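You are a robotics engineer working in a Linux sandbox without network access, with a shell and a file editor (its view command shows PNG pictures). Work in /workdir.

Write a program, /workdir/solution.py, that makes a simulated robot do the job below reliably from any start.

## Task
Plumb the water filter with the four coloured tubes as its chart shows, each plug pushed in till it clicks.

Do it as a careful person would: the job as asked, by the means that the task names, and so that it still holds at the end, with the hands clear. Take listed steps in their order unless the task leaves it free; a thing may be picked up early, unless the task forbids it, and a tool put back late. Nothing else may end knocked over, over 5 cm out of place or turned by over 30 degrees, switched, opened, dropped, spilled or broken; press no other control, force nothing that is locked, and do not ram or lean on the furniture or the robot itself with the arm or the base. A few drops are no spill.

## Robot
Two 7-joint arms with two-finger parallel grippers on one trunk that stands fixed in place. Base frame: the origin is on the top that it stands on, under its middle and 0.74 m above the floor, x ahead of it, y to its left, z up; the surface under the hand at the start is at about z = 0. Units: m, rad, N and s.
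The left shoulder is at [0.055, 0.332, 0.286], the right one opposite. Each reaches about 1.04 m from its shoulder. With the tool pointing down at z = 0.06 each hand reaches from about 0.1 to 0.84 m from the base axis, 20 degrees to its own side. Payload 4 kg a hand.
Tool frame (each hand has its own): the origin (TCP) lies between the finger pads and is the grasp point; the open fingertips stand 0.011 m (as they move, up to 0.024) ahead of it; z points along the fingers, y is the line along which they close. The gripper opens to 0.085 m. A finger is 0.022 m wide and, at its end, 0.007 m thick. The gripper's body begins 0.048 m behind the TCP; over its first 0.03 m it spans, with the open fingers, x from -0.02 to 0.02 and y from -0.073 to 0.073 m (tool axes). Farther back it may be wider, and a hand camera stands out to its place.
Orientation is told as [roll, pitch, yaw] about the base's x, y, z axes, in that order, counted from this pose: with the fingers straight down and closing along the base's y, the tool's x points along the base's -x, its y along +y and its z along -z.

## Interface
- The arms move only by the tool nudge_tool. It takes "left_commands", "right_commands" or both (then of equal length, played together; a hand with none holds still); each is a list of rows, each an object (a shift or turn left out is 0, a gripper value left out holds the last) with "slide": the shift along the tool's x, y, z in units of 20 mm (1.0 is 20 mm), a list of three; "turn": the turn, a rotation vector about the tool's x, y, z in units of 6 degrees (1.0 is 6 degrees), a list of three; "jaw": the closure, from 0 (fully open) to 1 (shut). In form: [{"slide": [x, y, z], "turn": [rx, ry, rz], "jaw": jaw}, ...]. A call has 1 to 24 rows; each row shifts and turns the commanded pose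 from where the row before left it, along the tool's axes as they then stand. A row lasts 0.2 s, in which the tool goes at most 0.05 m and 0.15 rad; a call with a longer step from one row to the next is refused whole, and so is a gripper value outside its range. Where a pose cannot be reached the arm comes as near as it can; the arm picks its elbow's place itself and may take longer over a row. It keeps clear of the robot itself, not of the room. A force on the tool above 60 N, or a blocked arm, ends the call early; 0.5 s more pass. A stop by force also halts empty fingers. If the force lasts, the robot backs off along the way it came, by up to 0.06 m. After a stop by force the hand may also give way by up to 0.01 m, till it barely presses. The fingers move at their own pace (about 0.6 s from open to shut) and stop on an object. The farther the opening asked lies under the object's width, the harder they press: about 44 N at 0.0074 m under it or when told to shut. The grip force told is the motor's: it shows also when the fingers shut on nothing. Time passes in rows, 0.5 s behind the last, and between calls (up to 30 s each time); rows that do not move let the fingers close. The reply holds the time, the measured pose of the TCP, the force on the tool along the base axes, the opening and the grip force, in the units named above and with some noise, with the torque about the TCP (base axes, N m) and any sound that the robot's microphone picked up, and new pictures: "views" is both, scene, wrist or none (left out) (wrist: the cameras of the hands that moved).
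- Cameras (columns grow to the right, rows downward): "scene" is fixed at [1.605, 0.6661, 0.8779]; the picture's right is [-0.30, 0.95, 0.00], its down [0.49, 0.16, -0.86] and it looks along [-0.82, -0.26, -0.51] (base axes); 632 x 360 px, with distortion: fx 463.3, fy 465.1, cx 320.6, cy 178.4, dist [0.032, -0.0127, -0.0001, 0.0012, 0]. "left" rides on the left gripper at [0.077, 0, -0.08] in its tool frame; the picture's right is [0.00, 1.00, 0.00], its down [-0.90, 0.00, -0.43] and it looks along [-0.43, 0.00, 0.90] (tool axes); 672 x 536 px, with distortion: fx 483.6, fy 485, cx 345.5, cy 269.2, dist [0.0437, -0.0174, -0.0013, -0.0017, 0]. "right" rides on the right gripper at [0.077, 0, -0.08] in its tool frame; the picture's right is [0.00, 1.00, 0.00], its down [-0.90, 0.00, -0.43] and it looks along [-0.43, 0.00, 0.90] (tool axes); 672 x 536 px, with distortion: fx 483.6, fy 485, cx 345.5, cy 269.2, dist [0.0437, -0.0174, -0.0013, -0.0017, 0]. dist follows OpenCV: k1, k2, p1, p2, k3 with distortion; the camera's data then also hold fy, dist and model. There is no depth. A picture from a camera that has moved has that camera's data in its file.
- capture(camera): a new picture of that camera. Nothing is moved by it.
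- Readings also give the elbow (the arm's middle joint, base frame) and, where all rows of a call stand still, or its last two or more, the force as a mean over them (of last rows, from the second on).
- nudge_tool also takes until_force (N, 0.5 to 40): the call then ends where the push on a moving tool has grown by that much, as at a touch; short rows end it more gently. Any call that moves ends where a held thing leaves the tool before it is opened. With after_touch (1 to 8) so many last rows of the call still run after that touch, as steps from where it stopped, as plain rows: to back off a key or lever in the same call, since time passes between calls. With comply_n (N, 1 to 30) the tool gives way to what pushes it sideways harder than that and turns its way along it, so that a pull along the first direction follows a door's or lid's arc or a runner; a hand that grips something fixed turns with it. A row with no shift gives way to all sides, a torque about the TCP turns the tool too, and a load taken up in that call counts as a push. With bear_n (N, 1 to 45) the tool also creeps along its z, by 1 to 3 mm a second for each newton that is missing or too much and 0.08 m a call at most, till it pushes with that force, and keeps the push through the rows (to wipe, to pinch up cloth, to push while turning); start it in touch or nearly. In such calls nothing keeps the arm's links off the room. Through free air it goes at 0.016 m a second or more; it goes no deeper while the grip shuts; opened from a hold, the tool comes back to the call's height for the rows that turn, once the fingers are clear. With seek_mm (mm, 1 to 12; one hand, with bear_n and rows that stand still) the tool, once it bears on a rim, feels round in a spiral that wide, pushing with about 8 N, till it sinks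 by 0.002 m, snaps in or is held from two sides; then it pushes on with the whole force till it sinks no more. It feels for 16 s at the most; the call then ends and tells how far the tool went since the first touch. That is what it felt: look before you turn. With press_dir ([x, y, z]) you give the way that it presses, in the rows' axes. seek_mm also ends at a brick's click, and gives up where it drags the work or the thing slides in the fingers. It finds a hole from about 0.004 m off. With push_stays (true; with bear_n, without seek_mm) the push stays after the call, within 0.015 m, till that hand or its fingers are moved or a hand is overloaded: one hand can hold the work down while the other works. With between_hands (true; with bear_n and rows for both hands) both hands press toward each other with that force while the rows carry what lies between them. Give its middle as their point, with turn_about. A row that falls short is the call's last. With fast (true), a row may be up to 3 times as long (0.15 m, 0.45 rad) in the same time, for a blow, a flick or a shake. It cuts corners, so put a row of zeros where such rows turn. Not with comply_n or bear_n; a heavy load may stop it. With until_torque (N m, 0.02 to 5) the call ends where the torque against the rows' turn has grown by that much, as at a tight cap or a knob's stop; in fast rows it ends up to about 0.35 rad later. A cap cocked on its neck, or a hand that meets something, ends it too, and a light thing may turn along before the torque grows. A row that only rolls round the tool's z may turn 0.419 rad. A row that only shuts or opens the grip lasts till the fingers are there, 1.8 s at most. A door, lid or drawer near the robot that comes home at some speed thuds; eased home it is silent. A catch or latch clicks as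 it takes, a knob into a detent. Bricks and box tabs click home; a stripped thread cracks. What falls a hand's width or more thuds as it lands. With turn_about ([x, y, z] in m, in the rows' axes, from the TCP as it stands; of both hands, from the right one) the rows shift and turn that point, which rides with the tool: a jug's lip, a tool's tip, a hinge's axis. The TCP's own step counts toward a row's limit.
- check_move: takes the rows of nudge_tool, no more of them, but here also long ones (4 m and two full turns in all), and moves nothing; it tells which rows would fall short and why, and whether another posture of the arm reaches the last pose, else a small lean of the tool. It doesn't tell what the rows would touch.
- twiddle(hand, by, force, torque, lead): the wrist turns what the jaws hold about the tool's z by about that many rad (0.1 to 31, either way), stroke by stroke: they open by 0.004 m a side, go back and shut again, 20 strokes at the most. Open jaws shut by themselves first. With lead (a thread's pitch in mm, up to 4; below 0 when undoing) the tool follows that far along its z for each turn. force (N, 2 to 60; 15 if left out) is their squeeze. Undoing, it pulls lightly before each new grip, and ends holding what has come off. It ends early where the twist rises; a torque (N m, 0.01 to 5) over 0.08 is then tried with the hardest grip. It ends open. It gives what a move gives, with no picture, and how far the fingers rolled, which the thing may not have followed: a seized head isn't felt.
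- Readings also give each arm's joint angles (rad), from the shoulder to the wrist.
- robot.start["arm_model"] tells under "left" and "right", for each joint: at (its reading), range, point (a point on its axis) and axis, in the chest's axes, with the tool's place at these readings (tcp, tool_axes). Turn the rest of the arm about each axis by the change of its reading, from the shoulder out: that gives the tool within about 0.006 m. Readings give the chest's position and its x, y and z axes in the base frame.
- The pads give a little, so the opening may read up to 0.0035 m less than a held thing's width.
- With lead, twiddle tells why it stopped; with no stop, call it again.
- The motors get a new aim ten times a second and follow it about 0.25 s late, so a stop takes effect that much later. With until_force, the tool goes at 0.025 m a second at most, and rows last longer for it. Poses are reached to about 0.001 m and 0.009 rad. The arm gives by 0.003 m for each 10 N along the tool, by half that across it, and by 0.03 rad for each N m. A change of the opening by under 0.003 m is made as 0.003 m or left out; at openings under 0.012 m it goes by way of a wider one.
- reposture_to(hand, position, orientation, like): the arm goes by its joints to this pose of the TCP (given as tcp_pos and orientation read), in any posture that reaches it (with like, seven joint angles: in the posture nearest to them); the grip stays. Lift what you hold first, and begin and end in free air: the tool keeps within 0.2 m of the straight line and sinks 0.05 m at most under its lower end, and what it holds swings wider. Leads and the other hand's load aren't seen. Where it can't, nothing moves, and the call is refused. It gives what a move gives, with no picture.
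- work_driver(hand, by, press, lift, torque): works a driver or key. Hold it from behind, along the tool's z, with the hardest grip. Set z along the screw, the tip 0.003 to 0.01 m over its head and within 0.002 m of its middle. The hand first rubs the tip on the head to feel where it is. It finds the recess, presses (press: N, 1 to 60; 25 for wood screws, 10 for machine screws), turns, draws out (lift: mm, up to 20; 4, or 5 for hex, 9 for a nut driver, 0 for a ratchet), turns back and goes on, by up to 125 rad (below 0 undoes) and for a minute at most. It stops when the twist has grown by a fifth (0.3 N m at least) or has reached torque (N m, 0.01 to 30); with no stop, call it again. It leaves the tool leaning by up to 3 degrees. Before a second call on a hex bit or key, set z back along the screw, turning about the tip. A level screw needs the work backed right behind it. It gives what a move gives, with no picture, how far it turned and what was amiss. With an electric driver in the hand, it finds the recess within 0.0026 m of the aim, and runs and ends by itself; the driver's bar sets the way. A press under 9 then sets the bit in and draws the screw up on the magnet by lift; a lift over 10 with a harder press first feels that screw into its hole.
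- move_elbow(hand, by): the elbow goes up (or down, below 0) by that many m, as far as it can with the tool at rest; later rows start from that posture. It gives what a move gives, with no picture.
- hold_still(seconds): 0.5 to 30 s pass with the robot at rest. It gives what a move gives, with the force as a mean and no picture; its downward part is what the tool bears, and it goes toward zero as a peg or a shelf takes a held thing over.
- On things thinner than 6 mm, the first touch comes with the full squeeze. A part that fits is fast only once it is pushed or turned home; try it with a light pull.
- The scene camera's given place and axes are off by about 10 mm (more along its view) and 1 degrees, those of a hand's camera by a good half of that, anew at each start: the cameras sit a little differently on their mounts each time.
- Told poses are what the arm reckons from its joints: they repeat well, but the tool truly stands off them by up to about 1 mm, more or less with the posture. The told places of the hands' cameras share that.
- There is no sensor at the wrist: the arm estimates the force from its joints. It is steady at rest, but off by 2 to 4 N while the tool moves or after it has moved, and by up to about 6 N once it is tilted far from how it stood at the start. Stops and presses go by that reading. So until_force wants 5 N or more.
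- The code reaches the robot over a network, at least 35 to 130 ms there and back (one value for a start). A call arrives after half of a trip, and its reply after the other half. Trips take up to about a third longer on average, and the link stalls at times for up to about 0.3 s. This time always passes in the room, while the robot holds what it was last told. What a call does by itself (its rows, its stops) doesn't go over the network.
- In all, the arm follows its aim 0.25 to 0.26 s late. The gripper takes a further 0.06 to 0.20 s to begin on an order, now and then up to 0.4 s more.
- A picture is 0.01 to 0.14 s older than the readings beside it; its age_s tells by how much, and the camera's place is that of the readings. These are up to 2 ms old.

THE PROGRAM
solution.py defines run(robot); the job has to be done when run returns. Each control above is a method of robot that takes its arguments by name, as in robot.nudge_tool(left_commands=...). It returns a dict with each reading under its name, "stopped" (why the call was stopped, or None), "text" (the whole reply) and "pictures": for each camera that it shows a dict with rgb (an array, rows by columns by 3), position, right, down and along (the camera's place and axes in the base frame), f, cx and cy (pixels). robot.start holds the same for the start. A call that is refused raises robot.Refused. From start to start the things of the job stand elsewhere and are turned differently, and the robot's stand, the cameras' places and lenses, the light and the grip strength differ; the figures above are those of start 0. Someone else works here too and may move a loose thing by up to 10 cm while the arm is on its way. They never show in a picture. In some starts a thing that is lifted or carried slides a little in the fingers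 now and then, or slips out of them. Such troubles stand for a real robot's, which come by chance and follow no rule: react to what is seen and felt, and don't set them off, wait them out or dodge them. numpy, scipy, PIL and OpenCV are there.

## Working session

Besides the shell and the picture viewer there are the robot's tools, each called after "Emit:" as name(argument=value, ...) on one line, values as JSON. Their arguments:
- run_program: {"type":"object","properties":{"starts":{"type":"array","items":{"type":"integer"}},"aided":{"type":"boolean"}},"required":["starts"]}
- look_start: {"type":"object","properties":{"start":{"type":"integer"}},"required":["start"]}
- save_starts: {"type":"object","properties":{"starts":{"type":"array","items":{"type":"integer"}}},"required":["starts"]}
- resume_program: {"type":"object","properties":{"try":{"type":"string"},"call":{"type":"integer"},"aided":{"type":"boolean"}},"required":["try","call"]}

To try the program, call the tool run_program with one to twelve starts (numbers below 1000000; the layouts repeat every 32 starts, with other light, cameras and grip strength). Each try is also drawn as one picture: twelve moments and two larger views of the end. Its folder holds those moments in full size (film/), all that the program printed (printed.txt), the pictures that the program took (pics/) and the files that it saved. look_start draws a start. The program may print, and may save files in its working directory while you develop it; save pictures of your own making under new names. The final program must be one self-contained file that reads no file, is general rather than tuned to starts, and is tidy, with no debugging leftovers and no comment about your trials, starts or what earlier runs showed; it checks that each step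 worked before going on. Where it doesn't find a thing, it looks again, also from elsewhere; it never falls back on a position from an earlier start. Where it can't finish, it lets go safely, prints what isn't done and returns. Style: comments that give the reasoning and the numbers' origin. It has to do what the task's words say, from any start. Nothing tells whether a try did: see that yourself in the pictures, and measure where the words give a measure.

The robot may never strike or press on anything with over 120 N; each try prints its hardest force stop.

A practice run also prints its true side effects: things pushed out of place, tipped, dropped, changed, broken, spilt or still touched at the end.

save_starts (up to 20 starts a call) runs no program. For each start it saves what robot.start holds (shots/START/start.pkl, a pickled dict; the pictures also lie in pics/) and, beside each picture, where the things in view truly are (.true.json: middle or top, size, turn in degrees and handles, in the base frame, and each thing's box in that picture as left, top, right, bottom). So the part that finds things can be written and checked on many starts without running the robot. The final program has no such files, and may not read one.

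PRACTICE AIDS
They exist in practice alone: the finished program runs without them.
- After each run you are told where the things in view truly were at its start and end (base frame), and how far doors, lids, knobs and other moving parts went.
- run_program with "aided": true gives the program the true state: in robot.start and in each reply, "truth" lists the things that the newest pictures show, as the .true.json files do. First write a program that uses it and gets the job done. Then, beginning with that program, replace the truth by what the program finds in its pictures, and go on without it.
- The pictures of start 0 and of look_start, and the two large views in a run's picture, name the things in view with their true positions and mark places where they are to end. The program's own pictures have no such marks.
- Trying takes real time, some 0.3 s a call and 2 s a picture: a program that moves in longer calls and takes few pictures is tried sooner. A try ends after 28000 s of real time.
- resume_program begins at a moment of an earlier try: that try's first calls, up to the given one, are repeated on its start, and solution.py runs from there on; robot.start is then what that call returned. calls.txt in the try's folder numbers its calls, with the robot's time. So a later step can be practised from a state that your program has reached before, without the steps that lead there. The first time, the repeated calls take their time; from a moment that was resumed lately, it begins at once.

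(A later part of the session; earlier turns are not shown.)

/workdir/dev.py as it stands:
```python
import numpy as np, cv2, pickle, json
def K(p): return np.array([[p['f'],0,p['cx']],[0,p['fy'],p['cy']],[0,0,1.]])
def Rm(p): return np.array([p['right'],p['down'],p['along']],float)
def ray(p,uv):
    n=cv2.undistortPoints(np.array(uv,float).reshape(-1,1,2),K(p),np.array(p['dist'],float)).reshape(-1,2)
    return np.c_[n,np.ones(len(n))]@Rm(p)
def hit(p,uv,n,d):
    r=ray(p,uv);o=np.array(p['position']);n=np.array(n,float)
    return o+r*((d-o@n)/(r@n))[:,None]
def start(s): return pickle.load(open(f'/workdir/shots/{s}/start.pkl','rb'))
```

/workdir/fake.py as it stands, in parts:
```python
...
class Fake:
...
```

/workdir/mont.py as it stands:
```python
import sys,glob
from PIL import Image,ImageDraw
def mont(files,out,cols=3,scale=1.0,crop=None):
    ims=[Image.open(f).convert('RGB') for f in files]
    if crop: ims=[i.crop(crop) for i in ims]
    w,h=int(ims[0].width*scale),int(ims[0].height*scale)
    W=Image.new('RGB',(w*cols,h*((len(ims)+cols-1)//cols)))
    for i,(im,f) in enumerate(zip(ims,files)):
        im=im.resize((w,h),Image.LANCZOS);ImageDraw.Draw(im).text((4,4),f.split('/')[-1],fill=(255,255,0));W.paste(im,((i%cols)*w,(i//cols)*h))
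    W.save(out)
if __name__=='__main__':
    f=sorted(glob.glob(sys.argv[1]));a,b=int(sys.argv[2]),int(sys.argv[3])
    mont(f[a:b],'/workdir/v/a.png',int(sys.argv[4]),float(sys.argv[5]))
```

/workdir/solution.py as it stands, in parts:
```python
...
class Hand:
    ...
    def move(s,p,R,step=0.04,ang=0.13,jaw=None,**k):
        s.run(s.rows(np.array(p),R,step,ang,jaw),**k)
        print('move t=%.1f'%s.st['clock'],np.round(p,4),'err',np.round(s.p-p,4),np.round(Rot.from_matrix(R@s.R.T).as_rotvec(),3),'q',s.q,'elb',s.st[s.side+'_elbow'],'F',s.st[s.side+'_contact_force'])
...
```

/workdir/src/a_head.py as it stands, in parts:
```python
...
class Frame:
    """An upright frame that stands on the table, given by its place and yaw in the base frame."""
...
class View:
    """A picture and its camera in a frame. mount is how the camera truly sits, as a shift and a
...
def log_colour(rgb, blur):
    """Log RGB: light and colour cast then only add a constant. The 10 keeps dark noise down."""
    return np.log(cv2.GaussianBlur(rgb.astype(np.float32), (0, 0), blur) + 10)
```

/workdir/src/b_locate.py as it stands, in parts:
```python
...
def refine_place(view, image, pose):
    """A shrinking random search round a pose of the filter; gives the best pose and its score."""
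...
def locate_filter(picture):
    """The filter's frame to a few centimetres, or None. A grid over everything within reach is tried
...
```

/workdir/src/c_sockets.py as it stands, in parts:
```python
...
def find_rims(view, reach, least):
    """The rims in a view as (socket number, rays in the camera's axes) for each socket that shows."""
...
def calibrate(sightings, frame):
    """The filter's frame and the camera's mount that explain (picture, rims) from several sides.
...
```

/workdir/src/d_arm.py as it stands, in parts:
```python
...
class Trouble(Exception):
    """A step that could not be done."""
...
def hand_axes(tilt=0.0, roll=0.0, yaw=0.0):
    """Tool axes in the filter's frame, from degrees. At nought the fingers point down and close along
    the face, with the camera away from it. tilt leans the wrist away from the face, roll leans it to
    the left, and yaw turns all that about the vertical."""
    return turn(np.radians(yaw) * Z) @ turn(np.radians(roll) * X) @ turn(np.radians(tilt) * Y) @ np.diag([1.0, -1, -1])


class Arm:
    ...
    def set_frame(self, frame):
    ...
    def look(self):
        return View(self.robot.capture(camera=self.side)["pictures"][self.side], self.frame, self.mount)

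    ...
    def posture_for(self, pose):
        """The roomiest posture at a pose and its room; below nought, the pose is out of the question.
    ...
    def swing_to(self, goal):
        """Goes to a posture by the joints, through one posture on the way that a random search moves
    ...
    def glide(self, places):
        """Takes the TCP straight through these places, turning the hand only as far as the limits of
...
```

```bash
cd /workdir && cat > src/e_start.py <<'E'
# ---------------------------------------------------------------- getting ready

def hand_pose(x, y, z, tilt=0.0, roll=0.0, yaw=0.0):
    return np.array([x, y, z]), hand_axes(tilt, roll, yaw)


# Poses from which the hand camera sees the face, from far to near and from different sides, so that
# an error of its mount cannot pass for a shift of the filter.
OVERVIEW = hand_pose(0.14, -0.15, 0.33, 20, 0, -25)
FACE_VIEWS = [hand_pose(0.12, -0.06, 0.19, 20, 0, -35), hand_pose(0.10, 0.04, 0.17, 10, 10, 30),
              hand_pose(0.09, 0.09, 0.09, 20, 15, 0), hand_pose(0.11, -0.03, 0.09, 35, 0, -15),
              hand_pose(0.09, -0.12, 0.09, 15, 0, 10)]
CHART_VIEWS = [hand_pose(0.14, -0.15, 0.43, 50, 0, -30), hand_pose(0.11, -0.12, 0.40, 55, 0, -25),
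               hand_pose(0.13, -0.20, 0.41, 60, 0, -40)]


def get_ready(robot, frame):
    """Takes the arm that is nearer to the sockets to the overview, and the other one out of its way."""
    arms = [Arm(robot, side) for side in ("left", "right")]
    for arm in arms:
        arm.set_frame(frame)
        arm.doubt = 0.03
    arm, idle = sorted(arms, key=lambda a: np.linalg.norm(a.joint_points[1] - 0.1 * X))
    if idle.pose[0][0] > -0.05:
        ahead = frame.axes @ (idle.pose[0] - idle.joint_points[1])
        idle.swing_to(idle.joints - np.eye(7)[0] * np.arctan2(ahead[1], ahead[0]) * idle.joint_axes[0, 2])
    x, y, z = arm.pose[0]
    if x < 0 and y > -0.295:
        # A finger may be behind the board: lift the tips over its top, but no more, for the shelf.
        arm.glide([np.array([x, y, 0.535]), np.array([0.1, min(y, -0.15), 0.535])])
    elif x < 0:
        arm.glide([np.array([0.1, y - 0.02, z])])
    posture, room = arm.posture_for(OVERVIEW)
    if room < 0:
        raise Trouble("the filter is out of reach")
    arm.swing_to(posture)
    return arm


def measure_filter(arm):
    """Sets the arm's frame and its camera's mount from the sockets' rims."""
    view = View(arm.look().picture)
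    place, score = refine_place(view, log_colour(view.rgb, 1.5), np.insert(arm.frame.numbers, 2, 0.0))
    print("overview", place, score)
    if score > 6:
        arm.set_frame(Frame(*place[[0, 1, 3]]))
        arm.doubt = 0.01
    sightings = []
    for pose in FACE_VIEWS:
        if arm.posture_for(pose)[1] < 0:
            continue
        arm.move(pose)
        view = arm.look()
        rims = find_rims(view, 0.006 if len(sightings) > 1 else 0.02, 0.6)
        print("rims", [r[0] for r in rims])
        if len(rims) > 1:
            sightings.append((view.picture, rims))
            frame, arm.mount, miss = calibrate(sightings, arm.frame)
            arm.set_frame(frame)
            print("CAL", *frame.numbers.round(5), *arm.mount.round(5), round(miss, 3))
    arm.doubt = 0.0
E
cat > src/z_try.py <<'E'
def run(robot):
    np.set_printoptions(precision=4, suppress=True, linewidth=200)
    frame = locate_filter(robot.start["pictures"]["scene"])
    print("coarse", frame.numbers)
    arm = get_ready(robot, frame)
    print("ready", arm.reading["clock"], arm.pose[0], arm.joints)
    measure_filter(arm)
    print("measured", arm.reading["clock"])
    for pose in (hand_pose(0.14, -0.12, 0.26, -15), hand_pose(0.14, 0.12, 0.24, -15, 12), hand_pose(0.13, 0.0, 0.13, -10), hand_pose(0.14, -0.15, 0.33, 20, 0, -25), CHART_VIEWS[0]):
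        try:
            arm.move(pose); arm.look()
        except Trouble as t: print("trouble", t)
        print(arm.reading["clock"], arm.joints, round(arm.room(arm.joints), 3))
E
cat > build.sh <<'E'
#!/bin/bash
cd /workdir; cat src/[a-y]_*.py ${1:+src/$1} > solution.py
E
chmod +x build.sh; ./build.sh z_try.py
cat > t_go.py <<'E'
from fake import *
for n in (0,2,19,30,62,8,12,16):
    t=time.time()
    r=Fake(n); a=get_ready(r,r.frame); a.doubt=0
    for pose in FACE_VIEWS+[hand_pose(0.14, -0.12, 0.26, -15), hand_pose(0.14, 0.12, 0.24, -15, 12), hand_pose(0.13, 0.0, 0.13, -10),OVERVIEW]+CHART_VIEWS:
        r.log=[];k=r.reposts
        try: a.move(pose); print('%.3f/%.3f/%d'%(a.posture_for(pose)[1],min(r.log),r.reposts-k),end=' ')
        except Trouble as e: print('X',end=' ')
    print(n,'%.1f'%(time.time()-t))
E
python3 t_go.py
```

```text
0.044/0.039/0 0.031/0.030/1 0.044/0.029/0 0.036/0.040/0 0.074/0.065/0 0.060/0.066/0 0.011/0.032/3 0.081/0.037/0 0.077/0.073/0 X 0.021/0.013/0 0.037/0.032/0 0 0.8
0.040/0.035/0 0.024/0.032/2 0.036/0.032/0 0.030/0.041/0 0.074/0.073/0 0.059/0.069/0 0.012/0.031/3 0.079/0.038/0 0.077/0.062/0 X 0.002/0.001/0 0.027/0.001/1 2 0.9
0.051/0.046/0 0.032/0.030/1 0.046/0.031/0 0.043/0.044/0 0.021/0.075/0 0.059/0.068/0 0.006/0.031/3 0.081/0.039/0 0.080/0.067/0 X 0.006/0.001/0 0.035/0.004/1 19 0.9
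0.051/0.046/0 0.028/0.034/2 0.043/0.035/0 0.042/0.049/0 0.022/0.082/0 0.057/0.068/0 0.004/0.033/3 0.081/0.042/0 0.074/0.053/0 X X 0.030/0.009/0 30 1.2
0.051/0.046/0 0.028/0.034/2 0.043/0.035/0 0.042/0.049/0 0.021/0.082/0 0.057/0.069/0 0.004/0.033/3 0.081/0.041/0 0.074/0.053/0 X X 0.030/0.009/0 62 2.0
0.092/0.092/0 0.082/0.082/0 0.096/0.085/0 0.084/0.084/0 0.074/0.075/0 0.092/0.075/2 0.085/0.085/0 0.081/0.081/0 0.128/0.080/2 0.097/0.117/0 0.100/0.096/0 0.033/0.041/0 8 0.6
0.087/0.088/0 0.082/0.082/0 0.096/0.085/0 0.084/0.084/0 0.066/0.067/0 0.092/0.074/0 0.085/0.085/0 0.081/0.081/0 0.127/0.093/0 0.078/0.122/2 0.108/0.100/0 0.029/0.050/0 12 0.3
0.085/0.085/0 0.082/0.082/0 0.096/0.085/0 0.076/0.077/0 0.071/0.071/0 0.092/0.071/2 0.085/0.085/0 0.081/0.081/0 0.121/0.080/2 0.104/0.101/0 0.083/0.079/0 0.024/0.028/0 16 0.5
```

```bash
cd /workdir && python3 - <<'E'
s=open('src/e_start.py').read()
a=s.index("CHART_VIEWS");b=s.index("\n\n\ndef get_ready")
s=s[:a]+"""CHART_VIEWS = [hand_pose(0.13, -0.20, 0.41, 58, 0, -38), hand_pose(0.10, -0.15, 0.39, 58, 0, -32),
               hand_pose(0.12, -0.25, 0.42, 55, 0, -45)]"""+s[b:]
open('src/e_start.py','w').write(s)
E
./build.sh z_try.py; python3 t_go.py
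```

```text
0.044/0.039/0 0.031/0.030/1 0.044/0.029/0 0.036/0.040/0 0.074/0.065/0 0.060/0.066/0 0.011/0.032/3 0.081/0.037/0 0.077/0.073/0 0.029/0.042/0 0.047/0.048/0 0.036/0.052/0 0 0.7
0.040/0.035/0 0.024/0.032/2 0.036/0.032/0 0.030/0.041/0 0.074/0.073/0 0.059/0.069/0 0.012/0.031/3 0.079/0.038/0 0.077/0.062/0 0.029/0.029/0 0.035/0.035/0 0.030/0.044/0 2 0.7
0.051/0.046/0 0.032/0.030/1 0.046/0.031/0 0.043/0.044/0 0.021/0.075/0 0.059/0.068/0 0.006/0.031/3 0.081/0.039/0 0.080/0.067/0 0.027/0.037/0 0.042/0.043/0 0.039/0.053/0 19 0.7
0.051/0.046/0 0.028/0.034/2 0.043/0.035/0 0.042/0.049/0 0.022/0.082/0 0.057/0.068/0 0.004/0.033/3 0.081/0.042/0 0.074/0.053/0 0.021/0.028/0 0.035/0.035/0 0.035/0.047/0 30 1.0
0.051/0.046/0 0.028/0.034/2 0.043/0.035/0 0.042/0.049/0 0.021/0.082/0 0.057/0.069/0 0.004/0.033/3 0.081/0.041/0 0.074/0.053/0 0.021/0.028/0 0.035/0.035/0 0.035/0.048/0 62 1.8
0.092/0.092/0 0.082/0.082/0 0.096/0.085/0 0.084/0.084/0 0.074/0.075/0 0.092/0.075/2 0.085/0.085/0 0.081/0.081/0 0.128/0.080/2 0.041/0.049/1 0.056/0.048/0 0.054/0.046/2 8 0.9
0.087/0.088/0 0.082/0.082/0 0.096/0.085/0 0.084/0.084/0 0.066/0.067/0 0.092/0.074/0 0.085/0.085/0 0.081/0.081/0 0.127/0.093/0 0.034/0.059/2 0.063/0.056/0 0.058/0.053/2 12 0.5
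0.085/0.085/0 0.082/0.082/0 0.096/0.085/0 0.076/0.077/0 0.071/0.071/0 0.092/0.071/2 0.085/0.085/0 0.081/0.081/0 0.121/0.080/2 0.038/0.036/0 0.040/0.035/0 0.048/0.036/2 16 0.7
```

Emit:
run_program(starts=[2,17,19,7,8])

```text
start 2: the program ran to its end; ended at 54 s after 34 calls; force stops 0; side effects: none; picture: runs/009_start2/film.png
truly, at the start (base frame, m): red tube middle [0.716, 0.403, 0.004]; red tube plug middle [0.604, 0.424, 0.008], turned 66.0 degrees; red tube plug middle [0.637, 0.497, 0.008], turned 66.0 degrees; yellow tube middle [0.579, 0.168, 0.004]; yellow tube plug middle [0.467, 0.211, 0.008], turned 49.0 degrees; yellow tube plug middle [0.52, 0.272, 0.008], turned 49.0 degrees; green tube middle [0.827, 0.421, 0.004]; green tube plug middle [0.718, 0.47, 0.008], turned 46.0 degrees; green tube plug middle [0.773, 0.528, 0.008], turned 46.0 degrees; blue tube middle [0.569, 0.299, 0.004]; blue tube plug middle [0.461, 0.35, 0.008], turned 45.0 degrees; blue tube plug middle [0.517, 0.407, 0.008], turned 45.0 degrees
truly, at the end (base frame, m): red tube middle [0.716, 0.403, 0.004]; red tube plug middle [0.604, 0.424, 0.008], turned 66.0 degrees; red tube plug middle [0.637, 0.497, 0.008], turned 66.0 degrees; yellow tube middle [0.579, 0.168, 0.004]; yellow tube plug middle [0.467, 0.211, 0.008], turned 49.0 degrees; yellow tube plug middle [0.52, 0.272, 0.008], turned 49.0 degrees; green tube middle [0.827, 0.421, 0.004]; green tube plug middle [0.718, 0.47, 0.008], turned 46.0 degrees; green tube plug middle [0.773, 0.528, 0.008], turned 46.0 degrees; blue tube middle [0.569, 0.299, 0.004]; blue tube plug middle [0.461, 0.35, 0.008], turned 45.0 degrees; blue tube plug middle [0.517, 0.407, 0.008], turned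 45.0 degrees
coarse [0.5115 0.4461 5.5052]
ready 27.2 [ 0.1401 -0.1496  0.33  ] [0.401 0.508 0.058 1.166 0.239 1.693 0.867]
overview [ 0.5181  0.4767 -0.0156  5.5032] 11.813142595710268
rims [1, 2, 3, 4, 5, 6]
CAL 0.51753 0.47201 5.4981 2e-05 0.00721 -0.0065 -0.00311 -0.00119 -0.00123 0.052
rims [2, 3, 4, 5, 6]
CAL 0.51953 0.47056 5.49967 -0.00105 0.0059 -0.00727 -0.00329 -0.00291 -0.00255 0.068
rims [4, 5, 6, 7]
CAL 0.5195 0.47061 5.49781 -0.001 0.0059 -0.00729 -0.00334 -0.00304 -0.00096 0.073
rims [2, 3, 4, 6]
CAL 0.51951 0.47061 5.49761 -0.00098 0.00593 -0.00725 -0.0032 -0.00312 -0.00083 0.073
rims [0, 1, 2]
CAL 0.5195 0.47061 5.49703 -0.00087 0.00586 -0.00726 -0.00343 -0.00348 -0.00041 0.069
measured 40.4
42.4 [ 0.398  0.335  0.585  1.689 -0.457  1.049  1.143] 0.073
47.9 [ 0.209  0.805  0.997  1.206 -0.918  1.237  1.58 ] 0.023
49.7 [ 0.368  0.834  0.962  1.536 -0.913  1.148  1.595] 0.058
52.2 [ 0.899  0.689  1.197  1.204 -0.291  1.689  1.408] 0.081
54.0 [1.182 0.874 1.271 1.096 0.185 1.859 1.499] 0.038

start 17: the program ran to its end; ended at 48 s after 32 calls; force stops 0; side effects: none; picture: runs/009_start17/film.png
truly, at the start (base frame, m): red tube middle [0.705, 0.375, 0.007]; red tube plug middle [0.704, 0.492, 0.008], turned -16.0 degrees; red tube plug middle [0.726, 0.477, 0.008], turned 11.0 degrees; yellow tube middle [0.58, 0.154, 0.004]; yellow tube plug middle [0.478, 0.215, 0.008], turned 40.0 degrees; yellow tube plug middle [0.539, 0.266, 0.008], turned 40.0 degrees; green tube middle [0.782, 0.452, 0.004]; green tube plug middle [0.715, 0.552, 0.008], turned 17.0 degrees; green tube plug middle [0.792, 0.57, 0.008], turned 13.0 degrees; blue tube middle [0.665, 0.378, 0.004]; blue tube plug middle [0.552, 0.413, 0.008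], turned 52.0 degrees; blue tube plug middle [0.598, 0.48, 0.008], turned 52.0 degrees
truly, at the end (base frame, m): red tube middle [0.705, 0.375, 0.007]; red tube plug middle [0.704, 0.492, 0.008], turned -16.0 degrees; red tube plug middle [0.726, 0.477, 0.008], turned 11.0 degrees; yellow tube middle [0.58, 0.154, 0.004]; yellow tube plug middle [0.478, 0.215, 0.008], turned 40.0 degrees; yellow tube plug middle [0.539, 0.266, 0.008], turned 40.0 degrees; green tube middle [0.782, 0.452, 0.004]; green tube plug middle [0.715, 0.552, 0.008], turned 17.0 degrees; green tube plug middle [0.792, 0.57, 0.008], turned 13.0 degrees; blue tube middle [0.665, 0.378, 0.004]; blue tube plug middle [0.552, 0.413, 0.008], turned 52.0 degrees; blue tube plug middle [0.598, 0.48, 0.008], turned 52.0 degrees
coarse [0.531  0.4618 5.5045]
ready 18.9 [ 0.1402 -0.1501  0.3295] [0.377 0.541 0.091 1.112 0.23  1.7   0.927]
overview [0.5214 0.4696 0.0111 5.5004] 9.487827962816283
rims [1, 2, 3, 4, 5, 6]
CAL 0.51899 0.47158 5.49321 -0.0 0.00074 -0.00073 0.01237 0.00378 0.00382 0.071
rims [2, 3, 4, 5, 6]
CAL 0.52185 0.47292 5.49254 -0.003 0.00143 -0.00026 0.01277 0.0036 0.00422 0.069
rims [5, 6, 7]
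CAL 0.52182 0.47289 5.50028 -0.00437 0.00138 -5e-05 0.01235 0.0079 -0.00144 0.079
rims [2, 3, 4, 6]
CAL 0.5217 0.47291 5.50164 -0.00486 0.00163 -6e-05 0.01288 0.00953 -0.00251 0.092
rims [0, 1, 2, 3]
CAL 0.52169 0.4729 5.50135 -0.00474 0.00162 -0.00012 0.01288 0.00916 -0.00239 0.086
measured 32.4
34.4 [ 0.321  0.335  0.492  1.679 -0.424  1.04   1.114] 0.07
41.2 [ 0.213  0.819  1.019  1.196 -0.934  1.248  1.574] 0.026
43.1 [ 0.353  0.84   0.962  1.524 -0.92   1.166  1.607] 0.058
45.6 [ 0.887  0.693  1.19   1.194 -0.291  1.691  1.408] 0.08
47.6 [1.175 0.888 1.292 1.086 0.169 1.857 1.515] 0.039

start 19: the program ran to its end; ended at 55 s after 35 calls; force stops 0; side effects: none; picture: runs/009_start19/film.png
truly, at the start (base frame, m): red tube middle [0.716, 0.377, 0.004]; red tube plug middle [0.606, 0.423, 0.008], turned 47.0 degrees; red tube plug middle [0.66, 0.483, 0.008], turned 48.0 degrees; yellow tube middle [0.498, 0.183, 0.004]; yellow tube plug middle [0.387, 0.228, 0.008], turned 48.0 degrees; yellow tube plug middle [0.44, 0.287, 0.008], turned 48.0 degrees; green tube middle [0.732, 0.396, 0.006]; green tube plug middle [0.631, 0.464, 0.008], turned 37.0 degrees; green tube plug middle [0.698, 0.508, 0.008], turned 38.0 degrees; blue tube middle [0.628, 0.298, 0.004]; blue tube plug middle [0.516, 0.339, 0.008], turned 51.0 degrees; blue tube plug middle [0.566, 0.401, 0.008], turned 51.0 degrees
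truly, at the end (base frame, m): red tube middle [0.716, 0.377, 0.004]; red tube plug middle [0.606, 0.423, 0.008], turned 47.0 degrees; red tube plug middle [0.66, 0.483, 0.008], turned 48.0 degrees; yellow tube middle [0.498, 0.183, 0.004]; yellow tube plug middle [0.387, 0.228, 0.008], turned 48.0 degrees; yellow tube plug middle [0.44, 0.287, 0.008], turned 48.0 degrees; green tube middle [0.732, 0.396, 0.006]; green tube plug middle [0.631, 0.464, 0.008], turned 37.0 degrees; green tube plug middle [0.698, 0.508, 0.008], turned 38.0 degrees; blue tube middle [0.628, 0.298, 0.004]; blue tube plug middle [0.516, 0.339, 0.008], turned 51.0 degrees; blue tube plug middle [0.566, 0.401, 0.008], turned 51.0 degrees
coarse [0.5394 0.466  5.4572]
ready 26.3 [ 0.1401 -0.1498  0.3303] [0.374 0.527 0.087 1.133 0.243 1.684 0.974]
overview [0.5188 0.4732 0.0029 5.488 ] 9.764392499836624
rims [1, 2, 3, 4, 5, 6]
CAL 0.51984 0.47967 5.49477 -0.0 0.00092 -0.00091 -0.00344 0.00107 0.00109 0.057
rims [2, 3, 4, 5, 6]
CAL 0.52123 0.47314 5.49524 -0.00065 -0.00457 -0.00549 -0.00597 0.00244 0.00206 0.053
rims [5, 6, 7]
CAL 0.52116 0.47316 5.49897 -0.0017 -0.00435 -0.00552 -0.00548 0.00572 -0.00064 0.062
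rims [2, 3, 4, 5, 6]
CAL 0.52124 0.47314 5.49774 -0.0014 -0.00456 -0.00538 -0.00598 0.0047 0.0003 0.065
rims [1, 2, 3]
CAL 0.52122 0.47311 5.49821 -0.0018 -0.0045 -0.00545 -0.00574 0.00601 -0.0 0.08
measured 39.6
41.6 [ 0.335  0.333  0.508  1.682 -0.426  1.042  1.114] 0.071
48.6 [ 0.208  0.813  1.007  1.196 -0.923  1.246  1.576] 0.026
50.5 [ 0.361  0.841  0.972  1.529 -0.927  1.162  1.614] 0.06
53.1 [ 0.892  0.703  1.216  1.194 -0.309  1.698  1.431] 0.079
55.1 [1.178 0.887 1.29  1.093 0.175 1.855 1.511] 0.039

start 7: the program ran to its end; ended at 58 s after 35 calls; force stops 0; side effects: none; picture: runs/009_start7/film.png
truly, at the start (base frame, m): red tube middle [0.672, 0.296, 0.006]; red tube plug middle [0.566, 0.346, 0.008], turned 46.0 degrees; red tube plug middle [0.61, 0.398, 0.008], turned 49.0 degrees; yellow tube middle [0.516, 0.155, 0.004]; yellow tube plug middle [0.433, 0.241, 0.008], turned 24.0 degrees; yellow tube plug middle [0.506, 0.274, 0.008], turned 24.0 degrees; green tube middle [0.787, 0.459, 0.004]; green tube plug middle [0.7, 0.542, 0.008], turned 27.0 degrees; green tube plug middle [0.772, 0.578, 0.008], turned 27.0 degrees; blue tube middle [0.6, 0.302, 0.004]; blue tube plug middle [0.492, 0.352, 0.008], turned 44.0 degrees; blue tube plug middle [0.547, 0.41, 0.008], turned 46.0 degrees
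truly, at the end (base frame, m): red tube middle [0.672, 0.296, 0.006]; red tube plug middle [0.566, 0.346, 0.008], turned 46.0 degrees; red tube plug middle [0.61, 0.398, 0.008], turned 49.0 degrees; yellow tube middle [0.516, 0.155, 0.004]; yellow tube plug middle [0.433, 0.241, 0.008], turned 24.0 degrees; yellow tube plug middle [0.506, 0.274, 0.008], turned 24.0 degrees; green tube middle [0.787, 0.459, 0.004]; green tube plug middle [0.7, 0.542, 0.008], turned 27.0 degrees; green tube plug middle [0.772, 0.578, 0.008], turned 27.0 degrees; blue tube middle [0.6, 0.302, 0.004]; blue tube plug middle [0.492, 0.352, 0.008], turned 44.0 degrees; blue tube plug middle [0.547, 0.41, 0.008], turned 46.0 degrees
coarse [0.5224 0.4617 5.5059]
ready 28.1 [ 0.1403 -0.1505  0.3297] [0.386 0.522 0.089 1.145 0.234 1.691 0.913]
overview [0.5282 0.4737 0.0142 5.5046] 9.756379009108414
rims [1, 2, 3, 4, 5, 6, 7]
CAL 0.52819 0.47362 5.49945 -3e-05 -0.00491 0.00471 0.00652 0.00634 0.00678 0.064
rims [2, 3, 4, 5, 6]
CAL 0.52042 0.47111 5.50323 0.00803 -0.00519 0.00441 0.00807 0.00638 0.00317 0.089
rims [5, 6, 7]
CAL 0.52043 0.47121 5.49576 0.00956 -0.00522 0.00429 0.00799 0.00162 0.00862 0.094
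rims [2, 3, 4, 5, 6]
CAL 0.52037 0.47115 5.49775 0.00944 -0.0047 0.00426 0.00961 0.00222 0.00681 0.113
rims [1, 2]
CAL 0.52035 0.47116 5.49735 0.00935 -0.00475 0.00424 0.00942 0.00249 0.0072 0.12
measured 41.9
44.1 [ 0.375  0.337  0.564  1.684 -0.45   1.051  1.138] 0.072
50.9 [ 0.232  0.831  1.065  1.206 -0.97   1.267  1.6  ] 0.029
52.9 [ 0.382  0.86   1.012  1.525 -0.949  1.19   1.627] 0.062
55.6 [ 0.906  0.71   1.246  1.201 -0.326  1.702  1.436] 0.078
57.6 [1.192 0.913 1.354 1.093 0.134 1.854 1.55 ] 0.04

start 8: the program ran to its end; ended at 48 s after 32 calls; force stops 0; side effects: none; picture: runs/009_start8/film.png
truly, at the start (base frame, m): red tube middle [0.401, -0.7, 0.004]; red tube plug middle [0.438, -0.586, 0.008], turned -37.0 degrees; red tube plug middle [0.501, -0.634, 0.008], turned -37.0 degrees; yellow tube middle [0.173, -0.486, 0.004]; yellow tube plug middle [0.271, -0.419, 0.008], turned -75.0 degrees; yellow tube plug middle [0.292, -0.496, 0.008], turned -75.0 degrees; green tube middle [0.583, -0.789, 0.004]; green tube plug middle [0.566, -0.67, 0.008], turned -11.0 degrees; green tube plug middle [0.644, -0.686, 0.008], turned -11.0 degrees; blue tube middle [0.344, -0.544, 0.004]; blue tube plug middle [0.37, -0.427, 0.008], turned -32.0 degrees; blue tube plug middle [0.438, -0.47, 0.008], turned -32.0 degrees
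truly, at the end (base frame, m): red tube middle [0.401, -0.7, 0.004]; red tube plug middle [0.438, -0.586, 0.008], turned -37.0 degrees; red tube plug middle [0.501, -0.634, 0.008], turned -37.0 degrees; yellow tube middle [0.173, -0.486, 0.004]; yellow tube plug middle [0.271, -0.419, 0.008], turned -75.0 degrees; yellow tube plug middle [0.292, -0.496, 0.008], turned -75.0 degrees; green tube middle [0.583, -0.789, 0.004]; green tube plug middle [0.566, -0.67, 0.008], turned -11.0 degrees; green tube plug middle [0.644, -0.686, 0.008], turned -11.0 degrees; blue tube middle [0.344, -0.544, 0.004]; blue tube plug middle [0.37, -0.427, 0.008], turned -32.0 degrees; blue tube plug middle [0.438, -0.47, 0.008], turned -32.0 degrees
coarse [ 0.5077 -0.4717  3.941 ]
ready 20.6 [ 0.1403 -0.1499  0.3295] [-0.984 -0.183 -0.075  2.007 -0.368  1.234 -1.761]
overview [ 0.4967 -0.481   0.0101  3.9479] 9.432049852113332
rims [1, 2, 3, 4, 5, 6]
CAL 0.50237 -0.48024 3.94235 -0.0 -0.00057 0.00055 0.00056 0.0036 0.00375 0.056
rims [2, 3, 4, 5, 6]
CAL 0.50479 -0.48479 3.93898 -0.00432 0.00018 0.00153 -0.00026 0.00182 0.00652 0.053
rims [4, 5, 6, 7]
CAL 0.50484 -0.48465 3.92942 -0.00355 0.00055 0.00113 0.00096 -0.00032 0.01366 0.11
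rims [2, 3, 4, 6]
CAL 0.50488 -0.48465 3.92907 -0.00374 0.00026 0.00111 -3e-05 0.00012 0.01406 0.131
rims [0, 1, 2, 3]
CAL 0.50492 -0.48468 3.92705 -0.00325 -1e-05 0.00127 -0.00091 -0.00155 0.01548 0.139
measured 31.1
36.2 [-0.927  0.188 -0.677  1.892  0.358  1.257 -2.244] 0.094
38.7 [-0.819  0.597 -0.552  1.405  0.67   1.215 -2.265] 0.085
40.5 [-0.883  0.611 -0.583  1.778  0.585  0.997 -2.344] 0.082
46.0 [-0.867 -0.178  0.052  2.005 -0.349  1.223 -1.766] 0.124
47.9 [-0.97  -0.496  0.515  2.286 -0.796  1.358 -1.384] 0.054
```

```bash
cd /workdir && python3 - <<'E'
import sys,glob
from mont import mont
fs=[]
for s in (2,17,19,7,8):
    f=[x for x in sorted(glob.glob(f'runs/009_start{s}/pics/*.png')) if '000_' not in x]
    fs+=[f[0],f[6],f[7],f[8],f[10]]
mont(fs,'v/a.png',5,0.57)
E
cat runs/009_start2/calls.txt | head -20; cat runs/009_start2/pics/0[1-9]*left.json | head -c 900
```

```text
1 4.7 s reposture_to
2 6.5 s reposture_to
3 11.9 s nudge_tool
4 14.5 s reposture_to
5 17.0 s reposture_to
6 19.6 s reposture_to
7 22.1 s reposture_to
8 24.6 s reposture_to
9 27.2 s reposture_to
10 27.2 s capture
11 29.3 s nudge_tool
12 29.3 s capture
13 31.1 s reposture_to
14 32.5 s reposture_to
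15 35.1 s nudge_tool
16 35.1 s capture
17 37.0 s nudge_tool
18 37.0 s capture
19 38.7 s nudge_tool
20 38.7 s capture
{"position": [0.5409, 0.1481, 0.3789], "right": [-0.9365, -0.3506, -0.0036], "down": [-0.2485, 0.6563, 0.7124], "along": [-0.2474, 0.6681, -0.7018], "f": 483.6, "cx": 345.5, "cy": 269.2, "fy": 485.0, "dist": [0.0437, -0.0174, -0.0013, -0.0017, 0], "model": "radial", "age_s": 0.025}{"position": [0.5778, 0.2514, 0.2373], "right": [-0.9839, -0.1783, 0.0055], "down": [-0.1211, 0.6906, 0.713], "along": [-0.1309, 0.7009, -0.7011], "f": 483.6, "cx": 345.5, "cy": 269.2, "fy": 485.0, "dist": [0.0437, -0.0174, -0.0013, -0.0017, 0], "model": "radial", "age_s": 0.04}{"position": [0.6997, 0.3959, 0.2341], "right": [-0.2556, -0.9516, -0.171], "down": [-0.8109, 0.1148, 0.5739], "along": [-0.5265, 0.2853, -0.8009], "f": 483.6, "cx": 345.5, "cy": 269.2, "fy": 485.0, "dist": [0.0437, -0.0174, -0.0013, -0.0017, 0], "model": "radial", "age_s": 0.024}{"position": [0.7088, 0.3911, 0.1367], "right": [-0.6794, 
```

View /workdir/v/a.png

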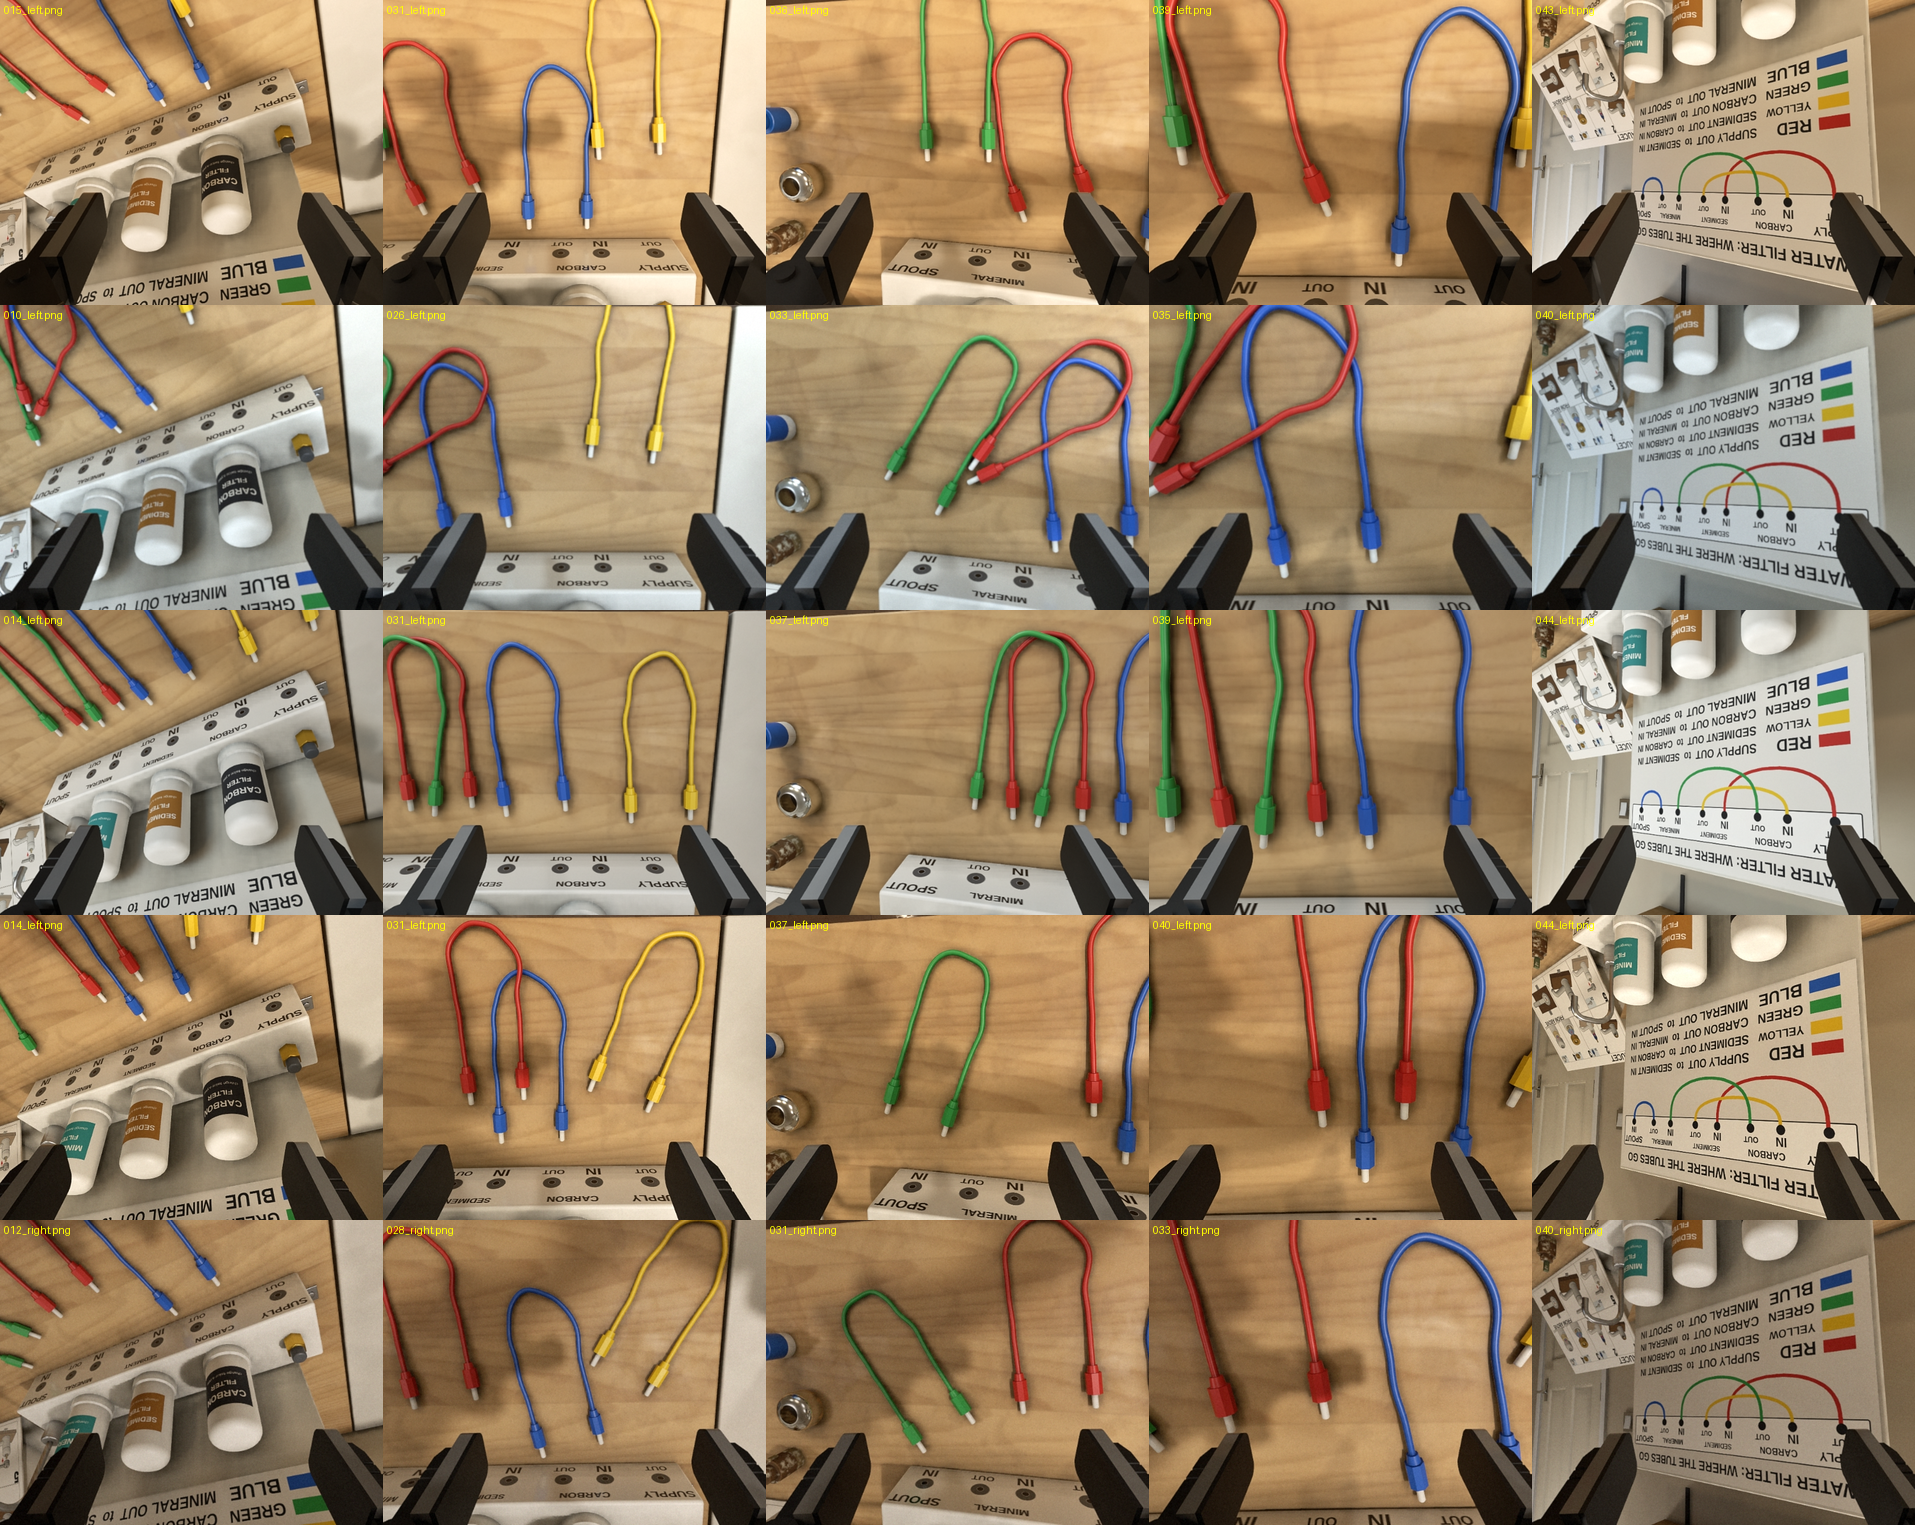

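```bash
cd /workdir && python3 - <<'E'
s=open('src/e_start.py').read()
a=s.index("CHART_VIEWS");b=s.index("\n\n\ndef get_ready")
s=s[:a]+"""CHART_VIEWS = [hand_pose(0.13, -0.20, 0.43, 63, 0, -35), hand_pose(0.10, -0.15, 0.41, 62, 0, -30),
               hand_pose(0.12, -0.25, 0.43, 60, 0, -45)]"""+s[b:]
open('src/e_start.py','w').write(s)
s=open('src/z_try.py').read()
s=s.replace("hand_pose(0.14, -0.12, 0.26, -15), hand_pose(0.14, 0.12, 0.24, -15, 12), hand_pose(0.13, 0.0, 0.13, -10), hand_pose(0.14, -0.15, 0.33, 20, 0, -25)","hand_pose(0.11, 0.11, 0.22, -10, 12), hand_pose(0.09, 0.05, 0.10, -10), hand_pose(0.09, -0.1, 0.10, -10), hand_pose(0.11, -0.12, 0.24, -10)")
open('src/z_try.py','w').write(s)
E
./build.sh z_try.py; python3 t_go.py | cut -c 110-
```

```text
/0 0.077/0.073/0 0.024/0.021/0 0.028/0.028/0 0.030/0.046/0 0 0.7
/0 0.077/0.062/0 0.008/0.007/0 0.028/0.015/0 0.023/0.034/0 2 0.8
/0 0.080/0.067/0 0.016/0.015/0 0.022/0.022/0 0.033/0.041/0 19 0.8
/0 0.074/0.053/0 0.007/0.006/0 0.026/0.014/0 0.030/0.034/0 30 1.1
/0 0.074/0.053/0 0.008/0.006/0 0.026/0.014/0 0.030/0.034/0 62 1.9
/0 0.128/0.080/2 0.023/0.052/1 0.061/0.052/0 0.036/0.042/2 8 0.9
/0 0.127/0.093/0 0.065/0.064/2 0.070/0.062/0 0.040/0.051/2 12 0.5
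/0 0.121/0.080/2 0.039/0.038/0 0.044/0.037/0 0.039/0.032/2 16 0.7
```

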